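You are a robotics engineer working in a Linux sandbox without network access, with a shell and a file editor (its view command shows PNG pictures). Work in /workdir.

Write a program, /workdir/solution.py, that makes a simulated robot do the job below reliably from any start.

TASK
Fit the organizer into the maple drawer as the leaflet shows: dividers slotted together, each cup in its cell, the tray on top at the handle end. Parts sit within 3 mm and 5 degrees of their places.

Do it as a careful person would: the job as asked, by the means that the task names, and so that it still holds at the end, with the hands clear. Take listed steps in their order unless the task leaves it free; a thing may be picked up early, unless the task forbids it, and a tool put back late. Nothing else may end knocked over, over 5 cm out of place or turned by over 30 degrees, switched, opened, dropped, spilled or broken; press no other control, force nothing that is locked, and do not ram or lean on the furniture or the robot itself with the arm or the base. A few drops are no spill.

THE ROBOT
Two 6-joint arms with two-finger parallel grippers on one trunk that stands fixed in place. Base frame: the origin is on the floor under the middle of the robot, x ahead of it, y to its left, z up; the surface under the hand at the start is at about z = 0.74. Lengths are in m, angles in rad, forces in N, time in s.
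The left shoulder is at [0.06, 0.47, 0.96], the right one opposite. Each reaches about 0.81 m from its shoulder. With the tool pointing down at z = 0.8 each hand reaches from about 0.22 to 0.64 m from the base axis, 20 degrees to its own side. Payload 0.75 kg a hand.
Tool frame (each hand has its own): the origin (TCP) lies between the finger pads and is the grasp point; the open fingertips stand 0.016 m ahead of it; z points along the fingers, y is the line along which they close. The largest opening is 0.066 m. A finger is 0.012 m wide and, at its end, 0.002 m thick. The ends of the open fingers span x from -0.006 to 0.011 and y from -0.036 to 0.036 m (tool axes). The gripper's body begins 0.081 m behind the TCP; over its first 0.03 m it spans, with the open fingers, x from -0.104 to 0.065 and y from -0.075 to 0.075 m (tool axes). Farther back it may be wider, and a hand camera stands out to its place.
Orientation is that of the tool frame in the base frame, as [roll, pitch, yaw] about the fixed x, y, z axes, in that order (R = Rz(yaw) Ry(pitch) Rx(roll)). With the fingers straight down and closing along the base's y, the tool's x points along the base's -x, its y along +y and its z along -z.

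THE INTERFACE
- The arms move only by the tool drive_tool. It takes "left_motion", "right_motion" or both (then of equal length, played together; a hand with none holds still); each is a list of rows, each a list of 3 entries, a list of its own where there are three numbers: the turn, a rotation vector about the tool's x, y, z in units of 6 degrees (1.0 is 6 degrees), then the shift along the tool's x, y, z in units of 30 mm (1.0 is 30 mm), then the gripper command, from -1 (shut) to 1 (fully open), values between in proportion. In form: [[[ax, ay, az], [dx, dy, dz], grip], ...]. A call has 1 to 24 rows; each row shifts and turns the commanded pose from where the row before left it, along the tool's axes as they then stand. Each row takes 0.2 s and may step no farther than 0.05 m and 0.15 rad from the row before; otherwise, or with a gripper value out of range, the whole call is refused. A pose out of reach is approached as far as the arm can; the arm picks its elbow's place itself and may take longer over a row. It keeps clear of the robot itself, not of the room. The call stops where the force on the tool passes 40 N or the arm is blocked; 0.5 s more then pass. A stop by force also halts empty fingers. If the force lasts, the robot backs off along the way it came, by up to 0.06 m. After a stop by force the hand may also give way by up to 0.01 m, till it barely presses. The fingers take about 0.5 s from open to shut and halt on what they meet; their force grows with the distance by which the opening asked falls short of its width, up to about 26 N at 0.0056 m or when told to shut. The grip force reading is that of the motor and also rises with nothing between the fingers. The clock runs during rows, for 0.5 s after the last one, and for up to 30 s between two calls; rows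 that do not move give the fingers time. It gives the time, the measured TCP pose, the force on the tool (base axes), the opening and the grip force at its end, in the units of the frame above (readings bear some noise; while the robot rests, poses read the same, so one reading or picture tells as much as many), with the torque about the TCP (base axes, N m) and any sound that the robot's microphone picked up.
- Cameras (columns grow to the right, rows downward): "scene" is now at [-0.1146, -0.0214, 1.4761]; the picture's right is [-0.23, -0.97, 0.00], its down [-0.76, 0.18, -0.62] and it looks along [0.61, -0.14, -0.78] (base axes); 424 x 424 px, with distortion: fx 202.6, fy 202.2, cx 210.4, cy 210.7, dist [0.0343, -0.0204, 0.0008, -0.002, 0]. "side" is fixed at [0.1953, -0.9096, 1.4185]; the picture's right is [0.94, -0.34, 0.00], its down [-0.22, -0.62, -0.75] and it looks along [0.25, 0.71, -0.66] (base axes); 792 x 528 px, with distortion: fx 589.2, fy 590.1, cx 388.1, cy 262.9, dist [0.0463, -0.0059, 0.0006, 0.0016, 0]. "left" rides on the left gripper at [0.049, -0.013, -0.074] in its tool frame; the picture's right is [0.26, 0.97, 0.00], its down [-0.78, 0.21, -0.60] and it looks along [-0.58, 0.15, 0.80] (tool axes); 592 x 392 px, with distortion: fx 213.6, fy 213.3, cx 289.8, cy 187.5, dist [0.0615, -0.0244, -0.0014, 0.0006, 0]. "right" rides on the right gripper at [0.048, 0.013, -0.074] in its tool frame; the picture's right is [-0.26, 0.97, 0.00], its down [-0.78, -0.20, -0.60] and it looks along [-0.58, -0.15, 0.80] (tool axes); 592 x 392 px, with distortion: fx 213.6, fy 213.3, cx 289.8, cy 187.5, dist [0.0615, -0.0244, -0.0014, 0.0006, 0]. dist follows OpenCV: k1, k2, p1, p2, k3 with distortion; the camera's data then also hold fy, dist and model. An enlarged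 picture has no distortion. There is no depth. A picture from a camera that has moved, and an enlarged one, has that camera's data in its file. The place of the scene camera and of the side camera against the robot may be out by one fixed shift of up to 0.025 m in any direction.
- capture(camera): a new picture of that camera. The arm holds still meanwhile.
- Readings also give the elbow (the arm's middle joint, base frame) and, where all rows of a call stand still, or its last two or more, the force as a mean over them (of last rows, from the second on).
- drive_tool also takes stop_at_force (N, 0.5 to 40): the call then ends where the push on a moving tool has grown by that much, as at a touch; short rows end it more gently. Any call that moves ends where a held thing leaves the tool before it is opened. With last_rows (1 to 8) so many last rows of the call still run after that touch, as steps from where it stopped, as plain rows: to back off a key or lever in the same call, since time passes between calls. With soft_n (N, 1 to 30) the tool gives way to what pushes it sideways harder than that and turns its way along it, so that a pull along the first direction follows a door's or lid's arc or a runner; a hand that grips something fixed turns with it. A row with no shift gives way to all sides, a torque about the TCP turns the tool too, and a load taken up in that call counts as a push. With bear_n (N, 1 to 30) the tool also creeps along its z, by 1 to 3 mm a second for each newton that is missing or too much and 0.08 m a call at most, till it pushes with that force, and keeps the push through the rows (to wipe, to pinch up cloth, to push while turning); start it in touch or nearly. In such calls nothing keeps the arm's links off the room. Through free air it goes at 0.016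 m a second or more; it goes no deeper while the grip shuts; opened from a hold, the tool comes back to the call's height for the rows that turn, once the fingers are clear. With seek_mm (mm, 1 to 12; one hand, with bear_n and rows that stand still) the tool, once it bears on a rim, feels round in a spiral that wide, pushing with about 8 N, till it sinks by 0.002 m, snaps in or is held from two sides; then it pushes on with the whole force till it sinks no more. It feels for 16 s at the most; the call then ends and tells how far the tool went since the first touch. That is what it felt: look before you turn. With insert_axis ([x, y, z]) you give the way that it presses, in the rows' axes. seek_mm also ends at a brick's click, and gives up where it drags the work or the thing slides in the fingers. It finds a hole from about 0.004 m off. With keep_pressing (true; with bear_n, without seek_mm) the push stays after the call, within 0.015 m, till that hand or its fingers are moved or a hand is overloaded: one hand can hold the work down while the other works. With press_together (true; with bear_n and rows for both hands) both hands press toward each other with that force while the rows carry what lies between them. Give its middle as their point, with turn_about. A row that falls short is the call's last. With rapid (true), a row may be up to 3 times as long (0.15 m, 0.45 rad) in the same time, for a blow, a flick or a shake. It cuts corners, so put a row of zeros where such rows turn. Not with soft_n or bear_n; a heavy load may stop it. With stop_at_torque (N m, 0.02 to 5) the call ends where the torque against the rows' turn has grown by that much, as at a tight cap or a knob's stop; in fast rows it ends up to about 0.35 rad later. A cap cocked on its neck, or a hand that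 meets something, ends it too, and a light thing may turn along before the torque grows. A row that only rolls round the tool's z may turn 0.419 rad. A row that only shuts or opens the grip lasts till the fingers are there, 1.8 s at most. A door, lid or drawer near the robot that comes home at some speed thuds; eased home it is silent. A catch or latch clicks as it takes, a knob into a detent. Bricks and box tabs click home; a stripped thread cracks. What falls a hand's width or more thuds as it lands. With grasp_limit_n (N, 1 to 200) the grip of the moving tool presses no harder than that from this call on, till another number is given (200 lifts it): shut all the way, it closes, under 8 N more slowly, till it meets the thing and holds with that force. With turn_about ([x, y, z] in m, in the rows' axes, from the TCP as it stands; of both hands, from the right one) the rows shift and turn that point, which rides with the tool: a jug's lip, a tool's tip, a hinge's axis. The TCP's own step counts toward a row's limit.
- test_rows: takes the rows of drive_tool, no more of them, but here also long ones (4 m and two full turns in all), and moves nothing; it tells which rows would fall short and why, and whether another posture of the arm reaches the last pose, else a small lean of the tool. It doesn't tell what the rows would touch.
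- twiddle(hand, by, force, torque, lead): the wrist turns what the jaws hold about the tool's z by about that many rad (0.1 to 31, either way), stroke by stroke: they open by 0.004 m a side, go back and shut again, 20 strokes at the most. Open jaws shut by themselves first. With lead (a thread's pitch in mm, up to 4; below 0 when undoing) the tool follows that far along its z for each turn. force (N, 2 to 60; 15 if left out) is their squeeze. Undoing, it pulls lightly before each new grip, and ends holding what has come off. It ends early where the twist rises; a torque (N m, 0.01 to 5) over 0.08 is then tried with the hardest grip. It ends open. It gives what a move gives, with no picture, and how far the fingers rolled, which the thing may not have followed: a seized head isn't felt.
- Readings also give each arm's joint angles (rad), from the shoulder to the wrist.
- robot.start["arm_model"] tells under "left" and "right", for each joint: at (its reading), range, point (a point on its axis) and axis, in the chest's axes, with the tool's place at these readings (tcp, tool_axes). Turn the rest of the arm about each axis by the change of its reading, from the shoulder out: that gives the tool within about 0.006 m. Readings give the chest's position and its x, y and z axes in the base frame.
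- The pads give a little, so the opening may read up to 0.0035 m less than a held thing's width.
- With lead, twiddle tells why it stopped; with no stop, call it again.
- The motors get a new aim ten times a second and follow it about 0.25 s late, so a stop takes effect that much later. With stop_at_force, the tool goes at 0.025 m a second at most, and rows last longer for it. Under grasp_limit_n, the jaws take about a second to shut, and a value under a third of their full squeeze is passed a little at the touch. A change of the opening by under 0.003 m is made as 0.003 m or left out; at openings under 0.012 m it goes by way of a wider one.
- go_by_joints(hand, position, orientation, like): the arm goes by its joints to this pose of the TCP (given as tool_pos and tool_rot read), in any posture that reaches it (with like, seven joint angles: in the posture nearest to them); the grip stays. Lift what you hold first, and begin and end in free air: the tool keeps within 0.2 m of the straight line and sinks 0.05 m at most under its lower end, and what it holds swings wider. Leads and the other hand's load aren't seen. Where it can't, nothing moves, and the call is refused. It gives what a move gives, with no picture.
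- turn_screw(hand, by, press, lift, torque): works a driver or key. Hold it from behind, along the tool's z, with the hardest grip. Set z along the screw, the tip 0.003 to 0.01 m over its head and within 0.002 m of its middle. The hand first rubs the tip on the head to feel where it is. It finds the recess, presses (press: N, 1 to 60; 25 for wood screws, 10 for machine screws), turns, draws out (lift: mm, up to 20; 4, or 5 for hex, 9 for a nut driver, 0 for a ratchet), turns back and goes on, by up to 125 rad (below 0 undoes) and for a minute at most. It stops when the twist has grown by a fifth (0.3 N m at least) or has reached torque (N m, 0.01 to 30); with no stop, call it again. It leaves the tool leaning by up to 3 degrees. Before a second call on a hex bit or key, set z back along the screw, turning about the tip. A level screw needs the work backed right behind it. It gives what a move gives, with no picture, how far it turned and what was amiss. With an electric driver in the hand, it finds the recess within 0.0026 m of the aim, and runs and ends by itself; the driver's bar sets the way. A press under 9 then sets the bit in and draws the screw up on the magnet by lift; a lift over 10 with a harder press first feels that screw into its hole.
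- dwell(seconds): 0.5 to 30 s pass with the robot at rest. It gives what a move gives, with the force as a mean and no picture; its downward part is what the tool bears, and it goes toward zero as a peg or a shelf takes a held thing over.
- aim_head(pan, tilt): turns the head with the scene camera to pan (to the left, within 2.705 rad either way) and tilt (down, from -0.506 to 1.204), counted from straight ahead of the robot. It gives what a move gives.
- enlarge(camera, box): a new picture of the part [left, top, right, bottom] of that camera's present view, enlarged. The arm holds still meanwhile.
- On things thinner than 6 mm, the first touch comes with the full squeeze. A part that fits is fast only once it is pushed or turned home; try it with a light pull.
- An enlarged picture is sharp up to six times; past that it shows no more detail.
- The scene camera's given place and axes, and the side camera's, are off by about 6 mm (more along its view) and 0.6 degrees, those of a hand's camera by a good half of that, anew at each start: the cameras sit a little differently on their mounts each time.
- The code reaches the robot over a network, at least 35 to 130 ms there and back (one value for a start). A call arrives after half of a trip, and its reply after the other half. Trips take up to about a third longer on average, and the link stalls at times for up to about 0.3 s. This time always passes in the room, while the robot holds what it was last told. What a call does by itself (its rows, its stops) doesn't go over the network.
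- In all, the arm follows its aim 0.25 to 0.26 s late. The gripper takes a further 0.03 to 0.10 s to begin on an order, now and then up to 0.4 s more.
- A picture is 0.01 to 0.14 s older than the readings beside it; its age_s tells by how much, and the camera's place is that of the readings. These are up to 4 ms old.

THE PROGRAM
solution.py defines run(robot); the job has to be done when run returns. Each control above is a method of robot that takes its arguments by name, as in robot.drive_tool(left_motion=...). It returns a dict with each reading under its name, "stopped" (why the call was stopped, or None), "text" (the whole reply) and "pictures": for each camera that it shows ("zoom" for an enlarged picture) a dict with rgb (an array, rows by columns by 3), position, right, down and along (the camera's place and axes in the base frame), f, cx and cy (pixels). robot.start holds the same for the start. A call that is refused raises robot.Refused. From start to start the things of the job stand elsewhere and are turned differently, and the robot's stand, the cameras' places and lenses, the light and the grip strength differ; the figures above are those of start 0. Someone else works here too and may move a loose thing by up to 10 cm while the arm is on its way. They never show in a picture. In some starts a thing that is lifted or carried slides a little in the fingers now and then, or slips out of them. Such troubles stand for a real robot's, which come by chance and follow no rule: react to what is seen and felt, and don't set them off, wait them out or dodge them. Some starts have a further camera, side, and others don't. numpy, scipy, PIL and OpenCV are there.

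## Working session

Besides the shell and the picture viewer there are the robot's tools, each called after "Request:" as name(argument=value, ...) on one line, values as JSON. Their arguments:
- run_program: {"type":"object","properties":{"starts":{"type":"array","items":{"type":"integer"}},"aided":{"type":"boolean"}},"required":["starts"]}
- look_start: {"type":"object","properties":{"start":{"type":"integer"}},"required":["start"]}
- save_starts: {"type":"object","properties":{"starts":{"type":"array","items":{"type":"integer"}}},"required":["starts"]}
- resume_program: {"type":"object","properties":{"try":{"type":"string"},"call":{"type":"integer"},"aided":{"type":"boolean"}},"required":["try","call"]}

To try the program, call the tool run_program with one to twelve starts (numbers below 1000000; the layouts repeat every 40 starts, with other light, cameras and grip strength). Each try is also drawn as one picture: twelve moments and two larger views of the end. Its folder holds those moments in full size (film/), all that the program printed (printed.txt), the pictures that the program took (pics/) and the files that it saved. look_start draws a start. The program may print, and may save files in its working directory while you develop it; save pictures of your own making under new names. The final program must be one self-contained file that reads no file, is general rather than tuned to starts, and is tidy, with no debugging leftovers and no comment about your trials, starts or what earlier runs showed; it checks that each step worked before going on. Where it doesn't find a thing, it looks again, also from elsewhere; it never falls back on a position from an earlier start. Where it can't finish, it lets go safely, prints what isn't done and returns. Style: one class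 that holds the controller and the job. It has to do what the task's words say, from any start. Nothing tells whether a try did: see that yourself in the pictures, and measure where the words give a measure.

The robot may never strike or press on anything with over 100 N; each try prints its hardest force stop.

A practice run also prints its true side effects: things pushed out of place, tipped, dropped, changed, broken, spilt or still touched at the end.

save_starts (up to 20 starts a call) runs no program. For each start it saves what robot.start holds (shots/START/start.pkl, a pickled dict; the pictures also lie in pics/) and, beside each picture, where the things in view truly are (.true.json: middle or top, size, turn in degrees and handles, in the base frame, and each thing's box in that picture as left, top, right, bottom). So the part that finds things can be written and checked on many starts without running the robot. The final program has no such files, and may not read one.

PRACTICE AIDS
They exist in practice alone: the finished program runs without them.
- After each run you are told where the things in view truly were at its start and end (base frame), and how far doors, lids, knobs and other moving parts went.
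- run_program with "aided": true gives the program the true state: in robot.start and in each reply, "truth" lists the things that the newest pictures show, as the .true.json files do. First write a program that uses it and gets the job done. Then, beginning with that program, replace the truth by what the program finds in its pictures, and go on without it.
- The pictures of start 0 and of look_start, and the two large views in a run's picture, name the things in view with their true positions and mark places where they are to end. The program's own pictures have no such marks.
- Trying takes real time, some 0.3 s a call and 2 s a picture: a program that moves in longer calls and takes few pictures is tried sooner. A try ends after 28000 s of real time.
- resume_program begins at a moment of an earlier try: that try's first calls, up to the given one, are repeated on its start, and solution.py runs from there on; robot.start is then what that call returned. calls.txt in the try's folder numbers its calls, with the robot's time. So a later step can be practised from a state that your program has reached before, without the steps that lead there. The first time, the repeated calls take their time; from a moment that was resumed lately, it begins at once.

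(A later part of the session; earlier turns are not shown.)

```bash
cd /workdir && cat src/d_robot.py
```

```text
# ---------------------------------------------------------------- the robot at work

# A joint stops short of its aim, and droops, by about this much (rad); the second row is per metre of reach.
FRICTION = np.array([[5.0, 2.0, 7.5, 2.3, 2.0, 6.5], [0, 27.0, 0, 0, 0, 0]]) * 1e-3
DROOP = np.array([[0, 0, 6.0, 0, 0, 0], [0, 50.0, 0, 0, 0, 0]]) * 1e-3
JOINT_ERROR = np.array([0.03, 0.025, 0.035, 0.06, 0.05, 0.04])
PLAY = spread(0.4, 0.17)
EMPTY = 1.2 * MM
BACK_OFF = frame((0, 0, -0.06))
CARRY = 0.125  # heights over the table
LINER_TOP = 0.048
HAND_OVER_COST = 3.0
TRIES = 8
PARTNER = dict(zip(HANDS, HANDS[::-1]))
WATCH_FROM = {"left": (0.34, 0.32, 1.10), "right": (0.34, -0.46, 1.10)}
ESTIMATE = ("parent", "local", "slack", "covariance")


class Fitter:
    """Estimates where everything is, drives the arms, and does the job.

    A step that doesn't work out raises RuntimeError; `work` then tries again from what it sees."""

    def __init__(self, robot):
        self.robot = robot
        start = robot.start
        self.lens = start["pictures"]
        self.kind = {"drawer": "drawer", "rack": "rack", **{name: kind for name, (kind, _) in PLAN.items()}}
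        self.grasps = {kind: make_grasps(kind) for kind, _ in PLAN.values()}
        self.chain = {hand: make_chain(start["arm_model"][hand], np.array(start["chest position"])) for hand in HANDS}
        self.rest = {hand: inverse(self.chain[hand], pointing(WATCH_FROM[hand], (0.5, -0.08, TABLE_Z))) for hand in HANDS}
        self.angles, self.width, self.grip, self.aim, self.trim, self.doubt = {}, {}, {}, {}, {}, {}
        self.opening = dict.fromkeys(HANDS, FULL_OPENING)
        self.note(start)
        nodes = ["scene camera", *self.kind] + [hand + part for hand in HANDS for part in ("", " joints", " camera")]
        self.slot = {name: slice(6 * k, 6 * k + 6) for k, name in enumerate(nodes)}
        self.covariance = np.zeros((6 * len(nodes),) * 2)
        self.parent, self.local, self.slack, self.mount = {}, {}, {}, {}
        for hand in HANDS:
            self.slack[hand], self.trim[hand], self.doubt[hand] = np.zeros(6), np.zeros((2, 6)), np.eye(18) * 0.003 ** 2
            self.reckon_aim(hand)
            self.mount[hand] = inv(forward(self.chain[hand], self.angles[hand])) @ camera_pose(self.lens[hand])
            self.set(hand, hand + " joints", self.pose(hand + " joints"), PLAY)
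            self.set(hand + " camera", hand, self.pose(hand) @ self.mount[hand], spread(2.5, 0.25))
            self.covariance[self.slot[hand + " joints"], self.slot[hand + " joints"]] = np.diag(JOINT_ERROR ** 2)
        self.lost = {"drawer", "rack", "white cup", "blue cup", "tray"}
        for name in self.lost:
            self.set(name, None, np.eye(4), np.zeros(6))
        for name, slot in zip(PLAN, (21, 63, -63, -21)):
            self.set(name, "rack", flat(0, slot * MM, 6 * MM), spread([2, 0.4, 0.2], [1.2, 0.1, 0.3]))
        self.keep_out = [block((-1, 2), (-2, 2), (0, TABLE_Z - 2 * MM)), block((-1, 0.185), (-2, 2), (0, 0.84))]
        self.eyes = ["scene"]

    # ------------------------------------------------------------ the estimate: a tree of poses

    def pose(self, name):
        if name is None:
            return np.eye(4)
        if name.endswith(" joints"):
            hand = name.split()[0]
            return forward(self.chain[hand], self.angles[hand] + self.slack[hand])
        return self.pose(self.parent[name]) @ self.local[name]

    def influence(self, name):
        """How the errors of the state move a node, as twists about the base frame's origin."""
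        if name is None:
            return np.zeros((6, len(self.covariance)))
        result = self.influence(self.parent.get(name))
        if name.endswith(" joints"):
            hand = name.split()[0]
            result[:, self.slot[name]] = screws(self.chain[hand], self.angles[hand] + self.slack[hand])
        else:
            result[:, self.slot[name]] = adjoint(self.pose(name))
        return result

    def set(self, name, parent, pose, deviations, about=None):
        """Starts a node afresh at a pose, riding on a parent."""
        self.parent[name], self.local[name] = parent, inv(self.pose(parent)) @ pose
        self.covariance[self.slot[name]] = self.covariance[:, self.slot[name]] = 0
        self.loosen(name, deviations, about)

    def loosen(self, name, deviations, about=None):
        """Allows that a node has moved, along and about the axes of the given pose or its own."""
        root = np.diag(deviations) if about is None else adjoint(inv(self.pose(name)) @ about) * deviations
        self.covariance[self.slot[name], self.slot[name]] += root @ root.T

    def correct(self, change):
        for name, slot in self.slot.items():
            if name in self.local:
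                self.local[name] = self.local[name] @ nudge(np.eye(4), change[slot])
            elif name.endswith(" joints"):
                self.slack[name.split()[0]] += change[slot]

    def forget(self, name):
        self.set(name, None, self.pose(name), np.zeros(6))
        self.lost.add(name)

    def known(self, *but):
        return [name for name in self.kind if name not in but and not {name, self.parent[name]} & self.lost]

    def riders(self, parent):
        return [name for name in PLAN if self.parent[name] == parent]

    def bodies(self, names):
        return [(SHAPES[self.kind[name]], self.pose(name)) for name in names]

    def corners(self, *names):
        return np.vstack([apply(pose, shape.corners) for shape, pose in self.bodies(names)])

    # ------------------------------------------------------------ looking

    def whole_view(self, camera):
        lens = self.lens[camera]
        return Record(pose=self.pose(camera + " camera"), f=lens["f"], centre=np.array([lens["cx"], lens["cy"]]),
                      size=np.array(lens["rgb"].shape[1::-1]))

    def shoot(self, camera, box=None):
        """A picture, or an enlarged part of one."""
        if box is None:
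            picture = self.robot.capture(camera=camera)["pictures"][camera]
        else:
            picture = self.robot.enlarge(camera=camera, box=np.round(box).astype(int).tolist())["pictures"]["zoom"]
        if camera in HANDS:
            self.angles[camera] = inverse(self.chain[camera], camera_pose(picture) @ inv(self.mount[camera]))
        return picture

    def close_ups(self, cameras, points):
        """Pictures enlarged to the given points, from those of the cameras that face them."""
        pictures = {}
        for camera in cameras:
            whole = self.whole_view(camera)
            pixels = project(whole, points)[0].clip(0, whole.size)
            if np.ptp(pixels, axis=0).min() > 4:
                half = np.clip(((np.ptp(pixels, axis=0) + 12) / whole.size).max(), 1 / 6, 1) * whole.size / 2
                middle = np.clip((pixels.min(0) + pixels.max(0)) / 2, half, whole.size - half)
                pictures[camera] = self.shoot(camera, np.r_[middle - half, middle + half])
        return pictures

    def panorama(self):
        """The whole work area, enlarged."""
        whole = self.whole_view("scene")
        middles = project(whole, [(0.5, y, TABLE_Z + 0.02) for y in (0.3, -0.08, -0.45)])[0].round().clip(64, whole.size - 64)
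        return stitch([self.shoot("scene", np.r_[middle - 64, middle + 64]) for middle in middles])

    def view(self, camera, picture):
        """The picture, seen from where the camera truly is, with the robot's own parts struck out."""
        view = make_view(picture)
        view.pose = self.pose(camera + " camera")
        ball = 0.045 * np.vstack([np.eye(3), -np.eye(3)])
        for hand in HANDS:
            pieces = [apply(self.pose(hand), piece) for piece in gripper(hand, self.width[hand])]
            if hand == camera:
                pieces = pieces[:2 * len(FINGER)]
            else:
                pieces += [(limb[:, None] + ball).reshape(-1, 3) for limb in np.split(limbs(self.chain[hand], self.angles[hand]), 2)]
            for piece in pieces:
                pixels, depth = project(view, piece)
                if (depth > 0.008).any():
                    hull = cv2.convexHull(pixels[depth > 0.008].clip(-9000, 9000).astype(np.int32))
                    cv2.fillConvexPoly(view.free, hull, 0)
                    cv2.polylines(view.free, [hull], True, 0, 1 + int(2 * MM * view.f / max(depth.max(), 0.1)))
        return view

    def measure(self, camera, view, names, reach=40):
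        """Corrects the estimate by a view. Gives the share of each thing's edges that it shows, and the merit of the match."""
        shares, merit = {}, {}
        for attempt in range(3):
            view.pose, eye = self.pose(camera + " camera"), self.influence(camera + " camera")
            slope = np.vstack([adjoint(frame(-self.pose(name)[:3, 3])) @ (self.influence(name) - eye) for name in names])
            prior = slope @ self.covariance @ slope.T + 1e-10 * np.eye(len(slope))
            found = fit(view, self.bodies(names), self.bodies(self.known(*names)), prior, reach)
            if found is None:
                break
            shares.update((name, share) for name, share, count in zip(names, found.share, found.count) if count >= 10)
            confirmed = [name for name in names if shares.get(name, 1) > CONFIRMED]
            if len(confirmed) < len(names):
                names = confirmed
                if names:
                    continue
                break
            gain, merit = self.covariance @ slope.T, dict(zip(names, found.merit))
            self.correct(gain @ np.linalg.solve(prior, found.twist))
            if attempt < 2 and np.abs(found.twist.reshape(-1, 6) / spread(12, 1.5)).max() > 1:
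                reach = 3
                continue
            self.covariance -= gain @ np.linalg.solve(np.eye(len(slope)) + found.information @ prior, found.information) @ gain.T
            self.covariance = (self.covariance + self.covariance.T) / 2
            break
        return shares, merit

    def weigh(self, pictures, names, guesses, reach=40):
        """Tries guesses about the first of these things on pictures, and keeps the first that no later one clearly beats.

        Gives for each thing the shares of its edges that the pictures show."""
        views = {camera: self.view(camera, picture) for camera, picture in pictures.items()}
        start, best = {key: vars(self)[key] for key in ESTIMATE}, None
        for guess in guesses:
            vars(self).update(deepcopy(start))
            guess()
            results = [self.measure(camera, view, names, reach) for camera, view in views.items()]
            merit = sum(merits.get(name, 0) for _, merits in results for name in [names[0], *self.riders(names[0])])
            if best is None or merit > 1.05 * best.merit + 2:
                best = Record(merit=merit, results=results, estimate={key: vars(self)[key] for key in ESTIMATE})
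        vars(self).update(best.estimate)
        return {name: [shares[name] for shares, _ in best.results if name in shares] or [0] for name in names}

    # ------------------------------------------------------------ moving

    def note(self, reply):
        for hand in HANDS:
            turn = Rotation.from_euler("xyz", reply[hand + "_tool_rot"]).as_matrix()
            self.angles[hand] = inverse(self.chain[hand], frame(reply[hand + "_tool_pos"], turn))
            self.width[hand] = reply[hand + "_grip_width"]

    def joints(self, hand, poses):
        """The joint readings at which the tool is truly at these poses."""
        return inverse(self.chain[hand], poses @ inv(self.local[hand])) - self.slack[hand]

    def command(self, hand, postures, ways):
        """The poses to command so that joints which come these ways (-1 to 1) stop in these postures."""
        points = limbs(self.chain[hand], postures)
        reach = np.linalg.norm(points[..., -1, :2] - points[..., 0, :2], axis=-1, keepdims=True)
        droop, friction = (table[0] + reach * table[1] + trim for table, trim in zip((DROOP, FRICTION), self.trim[hand]))
        return forward(self.chain[hand], postures - droop + ways * np.maximum(friction, 0))

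    def reckon_aim(self, hand):
        """Takes the commanded pose, which no reading gives, to be about where the arm rests."""
        self.aim[hand] = self.command(hand, self.angles[hand], 0)
        root = adjoint(frame(self.aim[hand][:3, 3])) * spread(6, 1)
        self.doubt[hand][:6] = self.doubt[hand][:, :6] = 0
        self.doubt[hand][:6, :6] = root @ root.T

    def learn(self, hand, goal, way, travel):
        """Corrects the reckoned aim, the droop and the friction by how far from its goal the arm has stopped."""
        doubt = self.doubt[hand]
        doubt += np.diag(np.repeat([0, 0.003, 0.0012], 6) ** 2) * (0.05 + min(travel / 0.5, 1))
        slope = np.c_[np.linalg.pinv(screws(self.chain[hand], goal)), np.eye(6), -np.diag(way)]
        noise = np.diag((0.0025 + 0.02 * (1 - np.abs(way))) ** 2)
        gain = doubt @ slope.T @ np.linalg.inv(slope @ doubt @ slope.T + noise)
        change = (gain @ (self.angles[hand] - goal)).reshape(3, 6)
        doubt -= gain @ slope @ doubt
        self.aim[hand] = nudge(np.eye(4), change[0]) @ self.aim[hand]
        self.trim[hand] += change[1:]

    def drive(self, hand, aims):
        """Plays commanded poses as rows."""
        rows, before = [], self.angles[hand]
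        for aim in aims:
            step = offset(np.eye(4), inv(self.aim[hand]) @ aim)
            count = int(max(np.linalg.norm(step[:3]) / 0.045, np.linalg.norm(step[3:]) / 0.14)) + 1
            for k in range(count):
                shift = rot(-step[3:] * k / count) @ step[:3] / count
                rows.append([(step[3:] / count / (6 * DEG)).tolist(), (shift / 0.03).tolist(), 2 * self.opening[hand] / FULL_OPENING - 1])
            self.aim[hand] = aim
        for first in range(0, len(rows), 24):
            reply = self.robot.drive_tool(**{hand + "_motion": rows[first:first + 24]})
            self.note(reply)
            trouble = reply["stopped"] or ("out of reach" in reply["text"] and "the arm fell short")
            if trouble:
                self.reckon_aim(hand)
                break
        # The part of the arm's error that the joint offsets don't explain changes as the arm moves.
        kept, slot = np.exp(-0.03 - np.abs(self.angles[hand] - before).max() / 0.3), self.slot[hand]
        self.local[hand] = nudge(np.eye(4), kept * offset(np.eye(4), self.local[hand]))
        self.covariance[slot] *= kept
        self.covariance[:, slot] *= kept
        self.loosen(hand, PLAY * np.sqrt(1 - kept ** 2))
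        for name in PLAN:
            if self.width.get(self.parent[name], 1) < EMPTY:
                self.forget(name)
                trouble = "it slipped out of the fingers"
        if trouble:
            raise RuntimeError(trouble)

    def follow(self, hand, postures, free=True):
        """Leads the joints through postures, one to a row; learns from the result if nothing is touched."""
        steps = np.diff(np.vstack([self.angles[hand], postures]), axis=0)
        travel = np.abs(steps).max(1, keepdims=True) + 1e-9
        ways = np.clip(steps / travel * travel.sum() / 1.2e-3, -1, 1)
        aims = self.command(hand, postures, ways)
        self.drive(hand, [*aims, aims[-1], aims[-1]])
        if free:
            moved = np.abs(steps[-3:].sum(0)) > 1.2e-3
            self.learn(hand, postures[-1], ways[-1] * moved, travel.sum())

    def move(self, hand, goal, speed=0.07, free=True):
        """Takes the tool straight to a pose."""
        start = self.pose(hand)
        twist = offset(start, goal)
        count = int(max(np.linalg.norm(twist[:3]), 0.2 * np.linalg.norm(twist[3:])) / speed / 0.2) + 2
        self.follow(hand, self.joints(hand, np.array([nudge(start, twist * share) for share in eased(count)])), free)

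    def steer(self, hand, goal, points, tolerance, tries=5):
        """Moves till points that ride with the tool are within a tolerance (mm, level and upright) of where the goal has them."""
        points = apply(inv(self.pose(hand)), points)
        for _ in range(tries):
            miss = (apply(goal, points) - apply(self.pose(hand), points)) / MM
            if np.linalg.norm(miss / np.repeat(tolerance, (2, 1)), axis=1).max() < 1:
                break
            self.move(hand, goal)

    def jaws(self, hand, opening):
        if opening != self.opening[hand]:
            self.opening[hand] = opening
            self.drive(hand, [self.aim[hand]] * 2)

    def obstacles(self, *but):
        return self.keep_out + self.bodies(self.known(*but))

    def cloud(self, hand):
        """Points on the gripper and on what it holds, in the tool's frame."""
        parts = [apply(self.local[name], SHAPES[self.kind[name]].points[::8]) for name in self.riders(hand)]
        return np.vstack([gripper_points(hand, self.width[hand])[0], *parts])

    def clearance(self, hand, postures):
        """The least distance of the arm from everything else in each posture, up to 3 cm."""
        other = PARTNER[hand]
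        points = apply(forward(self.chain[hand], postures + self.slack[hand]), self.cloud(hand))
        gap = distance(points, self.obstacles(*self.riders(hand))).min(-1)
        for theirs, room in ((apply(self.pose(other), self.cloud(other)), 0.0), (limbs(self.chain[other], self.angles[other]), 0.06)):
            tree = cKDTree(theirs)
            for mine, own in ((points, 0.0), (limbs(self.chain[hand], postures), 0.06)):
                gap = np.minimum(gap, tree.query(mine, distance_upper_bound=0.03 + room + own)[0].min(-1) - room - own)
        return gap

    def travel(self, hand, goal):
        """Goes to a posture by a way that keeps clear of everything."""
        start, chain, shares = self.angles[hand], self.chain[hand], np.linspace(0, 1, 25)
        ends = self.clearance(hand, np.array([start, goal]))
        need = np.minimum(0.025, np.interp(shares, [0, 0.15, 0.85, 1], [ends[0] - MM, 0.025, 0.025, ends[1] - MM]))
        random = np.random.default_rng(0)
        middle = forward(chain, (start + goal) / 2)
        bends = [(start + goal) / 2]
        bends += [inverse(chain, nudge(middle, np.r_[-0.3 * rise, 0, rise, 0, 0, 0] + random.normal(size=6) * spread(400, 60) * rise))
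                  for rise in np.linspace(0.03, 0.25, 60)]
        best = -np.inf, None
        for bend in bends:
            path = curve(start, bend, goal, shares)
            if np.isfinite(strain(chain, path[3:-3])).all():
                best = max(best, ((self.clearance(hand, path) - need).min(), bend), key=lambda entry: entry[0])
                if best[0] >= 0:
                    break
        if best[0] < -0.018:
            raise RuntimeError("no free way for the arm")
        length = np.abs(np.diff(curve(start, best[1], goal, shares), axis=0) * [1.3, 1.3, 1.3, 1, 1, 0.7]).max(1).sum()
        self.follow(hand, curve(start, best[1], goal, eased(int(length / (0.085 if self.riders(hand) else 0.11)) + 3)))

    def retire(self, hand):
        """Takes a hand away from the work, to where it watches from."""
        if np.abs(self.angles[hand] - self.rest[hand]).max() > 0.15:
            if self.riders(hand):
                self.lift(hand)
            elif self.pose(hand)[2, 3] < TABLE_Z + CARRY or self.clearance(hand, self.angles[hand][None])[0] < 0.02:
                self.move(hand, self.pose(hand) @ BACK_OFF)
            self.travel(hand, self.rest[hand])

    def lift(self, hand):
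        """Raises what a hand holds clear of everything on the table."""
        rise = TABLE_Z + CARRY - self.corners(*self.riders(hand))[:, 2].min()
        if rise > 0.01:
            self.move(hand, lifted(self.pose(hand), rise))
```

```bash
cd /workdir && cat src/e_job.py
```

```text
    # ------------------------------------------------------------ finding the things

    def locate(self, name, camera, picture, fallen):
        """Searches a picture for a lost thing, and takes the likeliest places under a closer look."""
        kind, names = self.kind[name], [name, *self.riders(name)]
        group = [(shape, inv(self.pose(name)) @ pose) for shape, pose in self.bodies(names)]
        view = self.view(camera, picture)
        blank = self.known(*STANDS) if fallen else self.known()
        above = overhead(view, self.bodies(blank), SHAPES[kind].material[0])
        found = []
        for attitude in attitudes(kind, fallen):
            turns = np.arange(0, 360 / (1 if fallen else SYMMETRY[kind]), 10 if "cup" in name else 3) * DEG
            placed = [(shape, attitude @ pose) for shape, pose in group]
            found += [(score, pose @ attitude) for score, pose in scan(above, placed, STANDS.get(kind, WORK_AREA), turns)]
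        for poses in spots(found):
            guesses, points = [], []
            for pose, rise in product(poses, (0.0, 0.05) if fallen else (0.0,)):
                ray = view.pose[:3, 3] - pose[:3, 3]
                pose = frame(ray * rise / ray[2]) @ pose
                if name in STANDS:
                    doubt = spread([25, 25, 0.3], [0.05, 0.05, 3]), None
                else:
                    middle = apply(pose, SHAPES[kind].corners).mean(0)
                    doubt = spread([5, 5, 25 if fallen else 5], 12 if fallen else 6), pointing(middle, middle - ray)
                guesses.append(partial(self.set, name, None, pose, *doubt))
                points += [apply(pose @ local, shape.corners) for shape, local in group]
            before = deepcopy({key: vars(self)[key] for key in ESTIMATE})
            shares = self.weigh(self.close_ups(self.eyes, np.vstack(points)), names, guesses, 40 if fallen else 14)[name]
            if np.mean(sorted(shares)[-2:]) > FOUND:
                self.lost.remove(name)
                return
            vars(self).update(before)

    def survey(self, *wanted):
        """Looks for the lost things; for the wanted ones also with the hands' cameras, and fallen over."""
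        for camera in self.eyes:
            if self.lost & set(wanted):
                for hand in HANDS:
                    self.retire(hand)
                picture = self.panorama() if camera == "scene" else self.shoot(camera)
                for name in self.kind:
                    if name in self.lost and (name in wanted or camera == "scene" and "drawer" not in self.lost and len(self.eyes) > 1):
                        self.locate(name, camera, picture, False)
                for name in PLAN:
                    if name in self.lost and name in wanted:
                        self.locate(name, camera, picture, True)
        if self.lost & set(wanted):
            raise RuntimeError("no sight of the " + " or the ".join(self.lost & set(wanted)))

    def calibrate(self, hand):
        """Looks at the drawer from several postures, which shows the errors of the joints and of the camera."""
        side, centre = 1 if hand == "left" else -1, self.pose("drawer")[:3, 3]
        stay = partial(self.loosen, "drawer", np.zeros(6))
        shares = self.weigh(self.close_ups([hand], self.corners("drawer") * 2 - centre), ["drawer"], [stay])["drawer"]
        for x, y, z, roll in ((0.34, 0.28, 1.04, 1.7), (0.50, 0.22, 1.04, 0.0), (0.45, 0.04, 1.0, 0.9), (0.32, 0.05, 1.0, -2.0)):
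            posture = self.joints(hand, pointing((x, side * y - 0.06, z), centre))
            posture[5] = -side * roll
            if np.isfinite(strain(self.chain[hand], posture)):
                self.travel(hand, posture)
                shares += self.weigh({hand: self.shoot(hand)}, ["drawer"], [stay])["drawer"]
        self.retire(hand)
        if sorted(shares)[1] < FOUND:
            self.forget("drawer")
            raise RuntimeError("the hand's camera doesn't see the drawer where it should")
        self.eyes.append(hand)

    def prepare(self, attempt):
        """Finds the drawer, and sets the cameras right by it."""
        if self.eyes == ["scene"]:
            for hand in HANDS:
                self.travel(hand, self.rest[hand])
            self.robot.aim_head(pan=-0.12 + 0.2 * np.sin(2 * attempt), tilt=0.85)
            self.set("scene camera", None, camera_pose(self.shoot("scene")), spread(15, 0.5))
        self.survey("drawer")
        if self.eyes == ["scene"]:
            behind = self.corners("drawer")
            self.keep_out[2:] = [block((behind[:, 0].max() + 0.07, 2), behind[:, 1].mean() + np.array([-0.3, 0.3]), (0, 1.02))]
        for hand in HANDS:
            if hand not in self.eyes:
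                self.calibrate(hand)

    # ------------------------------------------------------------ planning

    def rate(self, name, hand, pose, grasps, spare=0.0):
        """What each grasp would cost this hand with the part at this pose."""
        tools = pose @ grasps.pose
        stops = np.array([tools, tools @ BACK_OFF, lifted(tools, TABLE_Z + CARRY - pose[2, 3])])
        cost = strain(self.chain[hand], self.joints(hand, stops)).mean(0)
        for opening in set(grasps.opening):
            chosen = np.isfinite(cost) & (grasps.opening == opening)
            points, room = gripper_points(hand, opening)
            gap = (distance(apply(tools[chosen], points), self.obstacles(name), 0.014) - room).min(1) + spare
            cost[chosen] += np.where(gap > 0, (np.maximum(6 * MM - gap, 0) / (4 * MM)) ** 2, np.inf)
        return cost

    def puts(self, name, hand, grasps, spare=0.0):
        """For each grasp, the cost of the best way to put the part in, and the pose at which it is let go."""
        kind, place = PLAN[name]
        places = alike(kind, place)
        costs = [self.rate(name, hand, self.pose("drawer") @ place, grasps, spare) for place in places]
        if kind != "tray" and np.min(costs) > 4:
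            # Where the hand can't go all the way, the part is let slide down the rest.
            places += [lifted(place, 0.022) for place in places]
            costs += [self.rate(name, hand, self.pose("drawer") @ place, grasps, spare) + 8 for place in places[len(costs):]]
        return np.min(costs, 0) + grasps.cost, np.array(places)[np.argmin(costs, 0)]

    def meeting(self, name, holds):
        """The easiest pose in the air at which both hands can hold the part ({hand: tool in the part's frame})."""
        left, right = (apply(holds[hand] @ inv(self.chain[hand].tool), self.chain[hand].points[4]) for hand in HANDS)
        across = Rotation.align_vectors([[0, 1, 0]], [left - right])[0].as_matrix()
        turns = Rotation.from_euler("yxz", list(product(range(0, 360, 15), (-20, 0, 20), (-40, -20, 0, 20, 40))), degrees=True)
        poses = np.array([frame(-turn @ (left + right) / 2, turn) for turn in turns.as_matrix() @ across])
        places = np.array([frame(place) for place in product((0.3, 0.38), (-0.08, 0, 0.08), (1.05, 1.12, 1.19))])
        poses = (places[:, None] @ poses).reshape(-1, 4, 4)
        corners = apply(poses, SHAPES[self.kind[name]].corners)
        poses = poses[(corners[..., 2].min(1) > TABLE_Z + CARRY + 0.03) & (np.abs(corners[..., 0] - 0.4).max(1) < 0.18)]
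        cost = 5 * (poses[:, 2, 3] - TABLE_Z - CARRY)
        for hand, hold in holds.items():
            cost += strain(self.chain[hand], self.joints(hand, np.array([poses @ hold, poses @ hold @ BACK_OFF]))).mean(0)
            cost += 1 + (poses @ hold)[:, 2, 2]
        return (cost.min(), poses[cost.argmin()]) if len(cost) else (np.inf, None)

    def exchange(self, name, giver, firsts, first_costs, second_costs, best):
        """The cheapest hand-over from one of the giver's grasps to one of the other hand's, if it beats the best plan so far."""
        hand, seconds = PARTNER[giver], self.grasps[self.kind[name]]
        order = np.argsort(first_costs)[:400]
        clouds = np.array([apply(firsts.pose[j], gripper_points(giver, firsts.opening[j])[0][::3]) for j in order])
        pairs = []
        for k in np.argsort(second_costs)[:1000 if len(order) == 1 else 60]:
            if second_costs[k] + first_costs.min() + HAND_OVER_COST < best.cost:
                tree = cKDTree(apply(seconds.pose[k], gripper_points(hand, seconds.opening[k])[0]))
                gap = tree.query(clouds, distance_upper_bound=0.05)[0].min(1)
                cost = second_costs[k] + first_costs[order] + np.where(gap > 0.02, (np.maximum(0.04 - gap, 0) / 0.015) ** 2, np.inf)
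                pairs += [(cost[j] + HAND_OVER_COST, order[j], k) for j in np.argsort(cost)[:3]]
        for cost, j, k in sorted(pairs)[:12]:
            if cost < best.cost:
                more, pose = self.meeting(name, {giver: firsts.pose[j], hand: seconds.pose[k]})
                if cost + 0.5 * more < best.cost:
                    best = Record(cost=cost + 0.5 * more, hand=giver, grasp=pick(firsts, j), second=pick(seconds, k), meeting=pose)
        return best

    def plan(self, name):
        """Chooses the hand and grasp that take a part to its place, with a hand-over on the way if that is better."""
        grasps, holder = self.grasps[self.kind[name]], self.parent[name]
        if holder in HANDS:
            starts = {holder: (self.holding(holder), np.zeros(1), 2 * MM)}
        else:
            starts = {hand: (grasps, self.rate(name, hand, self.pose(name), grasps), 0.0) for hand in HANDS}
        best, puts = Record(cost=np.inf), {}
        for hand, (own, picks, spare) in starts.items():
            puts[hand], places = self.puts(name, hand, own, spare)
            k = np.argmin(picks + puts[hand])
            if picks[k] + puts[hand][k] < best.cost:
                best = Record(cost=picks[k] + puts[hand][k], hand=hand, grasp=pick(own, k), place=places[k], meeting=None)
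        for giver, (own, picks, _) in starts.items():
            if picks.min() + HAND_OVER_COST + 2 * (giver == holder) < best.cost:
                costs = puts[PARTNER[giver]] if PARTNER[giver] in puts else self.puts(name, PARTNER[giver], grasps)[0]
                # A grasp that can't put the part in may still serve to hand it back.
                costs = np.minimum(costs, 40 + grasps.cost)
                best = self.exchange(name, giver, own, picks + 0.5 * own.cost + 2 * (giver == holder), costs, best)
        if not np.isfinite(best.cost):
            raise RuntimeError("no way to carry it")
        return best

    # ------------------------------------------------------------ handling

    def holding(self, hand):
        """The grasp that a hand has, as it truly turned out."""
        hold = inv(self.local[self.riders(hand)[0]])
        return Record(pose=hold[None], opening=np.array([self.grip[hand].opening]), cost=np.zeros(1))

    def slips(self, name):
        """Guesses at how far a part has slid and turned between the fingers."""
        pads = self.pose(self.parent[name]) @ frame(FINGERTIP / 2)
        return [partial(self.loosen, name, spread([slide, 0.1, slide], [0.2, 1.2 * slide, 0.2]), pads) for slide in (1.5, 10)]

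    def confirm(self, name, cameras):
        """Makes sure that a part is still where it is taken to be, or else follows it."""
        parent = self.parent[name]
        if parent in HANDS:
            names, guesses = [name], self.slips(name)
        else:
            names = [parent, *self.riders(parent)] if parent else [name]
            guesses = [partial(self.loosen, names[0], spread([shift, shift, 0], [0, 0, shift / 2])) for shift in (0.3, 15)]
        shares = self.weigh(self.close_ups(cameras, self.corners(*names)), names, guesses)
        for thing, least in ((names[0], FOUND), (name, CONFIRMED)):
            if max(shares[thing]) < least:
                if parent not in HANDS:
                    self.forget(thing)
                raise RuntimeError(f"the {thing} isn't where it was")

    def grasp(self, name, hand, grasp):
        """Closes a hand on a part, wherever that is."""
        self.jaws(hand, grasp.opening)
        self.travel(hand, self.joints(hand, self.pose(name) @ grasp.pose @ BACK_OFF))
        for back, tolerance, cameras in ((0.03, (2, 4), ("scene", hand)), (0.0, (1.3, 2.5), (hand,))):
            self.confirm(name, cameras)
            goal = self.pose(name) @ grasp.pose @ frame((0, 0, -back))
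            if np.linalg.norm(offset(self.pose(hand), goal) / spread(45 + 1000 * back, 25)) > 1:
                raise RuntimeError("it has been moved")
            self.steer(hand, goal, apply(self.pose(hand), FINGERTIP[None]), tolerance, 3)
        self.jaws(hand, 0.0)
        if self.width[hand] < EMPTY or abs(self.width[hand] - grasp.width) > 4 * MM:
            self.jaws(hand, grasp.opening)
            raise RuntimeError("the fingers didn't close on it")
        # The fingers bring the part to their middle and square it up.
        seen = offset(np.eye(4), inv(self.pose(hand)) @ self.pose(name) @ grasp.pose) * [1, 0, 1, 0, 1, 0]
        pose = self.pose(hand) @ nudge(np.eye(4), seen) @ inv(grasp.pose)
        self.set(name, hand, pose, spread([1, 0.4, 1], [1, 1.5, 0.7]), self.pose(hand) @ frame(FINGERTIP))
        self.grip[hand] = grasp

    def hand_over(self, name, plan):
        giver = plan.hand
        self.travel(giver, self.joints(giver, plan.meeting @ inv(self.local[name])))
        self.watch(name)
        self.grasp(name, PARTNER[giver], plan.second)
        self.jaws(giver, self.grip[giver].opening)
        self.retire(giver)

    def watch(self, name, *others):
        """Measures how a part lies in the hand, with the cameras that see it from outside."""
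        self.loosen("drawer", spread([0.2, 0.2, 0], [0, 0, 0.05]))
        pictures = self.close_ups(("scene", PARTNER[self.parent[name]]), self.corners(name, *others))
        shares = self.weigh(pictures, [name, *others], self.slips(name))
        for other in others:
            if max(shares[other]) < FOUND:
                self.forget(other)
                raise RuntimeError(f"the {other} isn't where it was")
        if max(shares[name]) < CONFIRMED:
            raise RuntimeError("it isn't seen in the hand")

    def foot(self, name):
        """The height in the drawer of the highest corner of a part's underside."""
        return apply(inv(self.pose("drawer")), self.corners(name)[::2])[:, 2].max()

    def tool(self, name, place, height, twist=np.zeros(6)):
        """The tool's pose that has a held part over its place at this height, nudged by a twist in the drawer's axes."""
        return self.pose("drawer") @ nudge(lifted(place, height - place[2, 3]), twist) @ inv(self.local[name])

    def enter(self, name, place, height):
        """Takes a part that just fits between two walls past their tops: one end first, and that against its wall."""
        hand, ends = self.parent[name], SHAPES[self.kind[name]].corners.max()
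        lead = np.array([-1.0, 0, 0] if self.kind[name] == "long" else [0, 1.0, 0])
        pitch = np.cross(UP, lead) * 0.008 / ends
        self.steer(hand, self.tool(name, place, 0.088, np.r_[-0.005 * lead, pitch]), self.corners(name), (2, 3), 3)
        self.move(hand, self.tool(name, place, 0.069, np.r_[-0.005 * lead, pitch]))
        for level, shift, tilt in ((0.069, 0.003, 1), (height, 0.003, 0), (height, 0, 0)):
            self.move(hand, self.tool(name, place, level, np.r_[shift * lead, tilt * pitch]), 0.04, free=False)

    def put(self, name, place):
        """Lowers a held part into its place. Where it catches on the walls or the liner, it is raised and aimed anew."""
        hand, cup = self.parent[name], "cup" in name
        heights = [height for height in (CARRY, LINER_TOP + 0.009, LINER_TOP - 0.012) if height > place[2, 3]]
        self.travel(hand, self.joints(hand, self.tool(name, place, CARRY)))
        self.watch(name, "drawer")
        stage, misses = 0, 0
        while stage < len(heights) - 1:
            aside = np.r_[place[:3, 1], 0, 0, 0] * (0, 0, 1.5 * MM, -1.5 * MM)[misses]
            if stage or cup:
                self.steer(hand, self.tool(name, place, heights[stage], aside), self.corners(name), (1.2 if cup else 0.9, 3), 6)
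                self.move(hand, self.tool(name, place, heights[stage + 1], aside), 0.04, free=not stage)
            else:
                self.enter(name, place, heights[1])
            self.watch(name, "drawer")
            if self.foot(name) < heights[stage + 1] + 0.008:
                stage += 1
                continue
            misses += 1
            if misses > 3:
                raise RuntimeError("it keeps catching")
            self.move(hand, self.tool(name, place, heights[stage]), free=False)
            self.watch(name, "drawer")
        with suppress(RuntimeError):
            self.steer(hand, self.tool(name, place, heights[-1]), self.corners(name), (1.0, 2), 4)
            for push in (2 * MM, 4 * MM):
                self.move(hand, self.tool(name, place, place[2, 3] - push), 0.03, free=False)
                self.watch(name, "drawer")
                if np.linalg.norm(offset(self.pose("drawer") @ place, self.pose(name)) / spread(2, 3)) < 1:
                    break
        if self.parent[name] == hand:
            self.let_go(name, "drawer")

    def let_go(self, name, parent):
        hand = self.parent[name]
        self.set(name, parent, self.pose(name), spread(1.5, 1.5))
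        self.jaws(hand, self.grip[hand].opening)
        self.retire(hand)

    def press(self, name):
        """Presses a divider that sticks in its slots down at its higher end."""
        pose = self.pose(name)
        touches = make_touches(self.kind[name], np.sign(pose[2, 0]))
        costs = {hand: self.rate(name, hand, pose, touches) + touches.cost for hand in HANDS}
        hand = min(HANDS, key=lambda hand: costs[hand].min())
        if not np.isfinite(costs[hand].min()):
            raise RuntimeError("no way to press it down")
        goal, depth = pose @ touches.pose[costs[hand].argmin()], self.foot(name) - PLAN[name][1][2, 3]
        self.jaws(hand, 0.0)
        self.travel(hand, self.joints(hand, lifted(goal, 0.05)))
        self.steer(hand, lifted(goal, 0.008), apply(self.pose(hand), FINGERTIP[None]), (1, 3))
        self.move(hand, lifted(goal, -depth - 0.012), 0.02, free=False)
        self.move(hand, lifted(goal, 0.03))
        self.retire(hand)

    def set_down(self, name):
        """Stands a held part on the nearest free spot of the table."""
        hand, shape = self.parent[name], SHAPES[self.kind[name]]
        self.lift(hand)
        places = [flat(x, y, TABLE_Z + 3 * MM, yaw * np.pi / 4) for x in (0.38, 0.46, 0.54) for y in np.arange(-0.6, 0.5, 0.05) for yaw in range(8)]
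        for place in sorted(places, key=lambda place: np.linalg.norm(offset(self.pose(name), place) / spread(100, 60))):
            free = distance(apply(place, shape.points[::8]) + 0.03 * UP, self.obstacles(name)).min() > 0.02
            if free and self.rate(name, hand, place, self.holding(hand))[0] < 6:
                self.travel(hand, self.joints(hand, lifted(place, CARRY) @ inv(self.local[name])))
                self.move(hand, place @ inv(self.local[name]), 0.05, free=False)
                self.let_go(name, None)
                return

    # ------------------------------------------------------------ the job

    def nearest_place(self, name):
        """Of the poses in which a part looks right, the one that it is nearest to."""
        places = self.pose("drawer") @ alike(*PLAN[name])
        return min(places, key=lambda place: np.linalg.norm(offset(place, self.pose(name))[3:]))

    def miss(self, name):
        return offset(self.nearest_place(name), self.pose(name))

    def seated(self, name):
        if self.parent[name] != "drawer":
            return False
        shift, turn = np.linalg.norm(self.miss(name).reshape(2, 3), axis=1)
        return shift < 2.6 * MM and turn < 4 * DEG and self.foot(name) < PLAN[name][1][2, 3] + 4 * MM

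    def stuck(self, name):
        """Whether a divider is in its slots, but not down."""
        return (self.kind[name] in DIVIDERS and self.parent[name] == "drawer" and self.foot(name) < LINER_TOP - 3 * MM
                and np.linalg.norm(self.miss(name)[:2]) < 4 * MM and abs(self.miss(name)[5]) < 2 * DEG)

    def inspect(self, *names):
        """Measures with every camera how parts sit in the drawer."""
        pictures = self.close_ups(self.eyes, self.corners("drawer"))
        for name in names:
            place = self.nearest_place(name)
            play = spread([0.4, 0.4, 1.5], [1, 0.5, 0.15]) if self.kind[name] in DIVIDERS else spread([2.5, 2.5, 1], [1, 1, 2.5])
            guesses = [partial(self.set, name, "drawer", place, play), partial(self.loosen, name, play),
                       partial(self.set, name, "drawer", lifted(place, 0.015), play + spread([3, 3, 12], 4))]
            shares = self.weigh(pictures, [name, "drawer"], guesses)
            for thing, least in (("drawer", FOUND), (name, CONFIRMED)):
                if max(shares[thing]) < least:
                    self.forget(thing)
                    raise RuntimeError(f"the {thing} isn't where it was")

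    def install(self, name):
        """Takes a part from wherever it is to its place."""
        self.survey("drawer", name, self.parent[name])
        if self.parent[name] is None and np.linalg.norm(self.miss(name)[:2]) < 0.01:
            self.set(name, "drawer", self.pose(name), spread(1, 1))
        elif self.stuck(name):
            self.press(name)
        else:
            if self.parent[name] not in HANDS:
                self.confirm(name, ["scene"])
                plan = self.plan(name)
                self.grasp(name, plan.hand, plan.grasp)
            for _ in range(4):
                self.lift(self.parent[name])
                plan = self.plan(name)
                if plan.meeting is None:
                    self.put(name, plan.place)
                    break
                self.hand_over(name, plan)
        if self.parent[name] == "drawer":
            self.inspect(name)

    def undone(self):
        return [name for name in PLAN if not self.seated(name)]

    def work(self):
        tries, checked = Counter(), False
        while not checked:
            name = "drawer" if len(self.eyes) < 3 else next(iter(self.undone()), "last look")
            tries[name] += 1
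            if tries[name] > TRIES:
                break
            try:
                if name == "drawer":
                    self.prepare(tries[name] - 1)
                elif name in PLAN:
                    self.install(name)
                else:
                    self.survey("drawer")
                    self.inspect(*PLAN)
                    checked = not self.undone()
            except (RuntimeError, self.robot.Refused) as trouble:
                print(f"{name}: {trouble}")
                for hand in HANDS:
                    with suppress(RuntimeError):
                        if not self.riders(hand):
                            self.retire(hand)
        for hand in HANDS:
            with suppress(RuntimeError):
                for name in self.riders(hand):
                    self.set_down(name)
                self.retire(hand)
        print("Not done: " + ", ".join(self.undone()) if self.undone() else "Every part is in its place.")


def run(robot):
    Fitter(robot).work()
```

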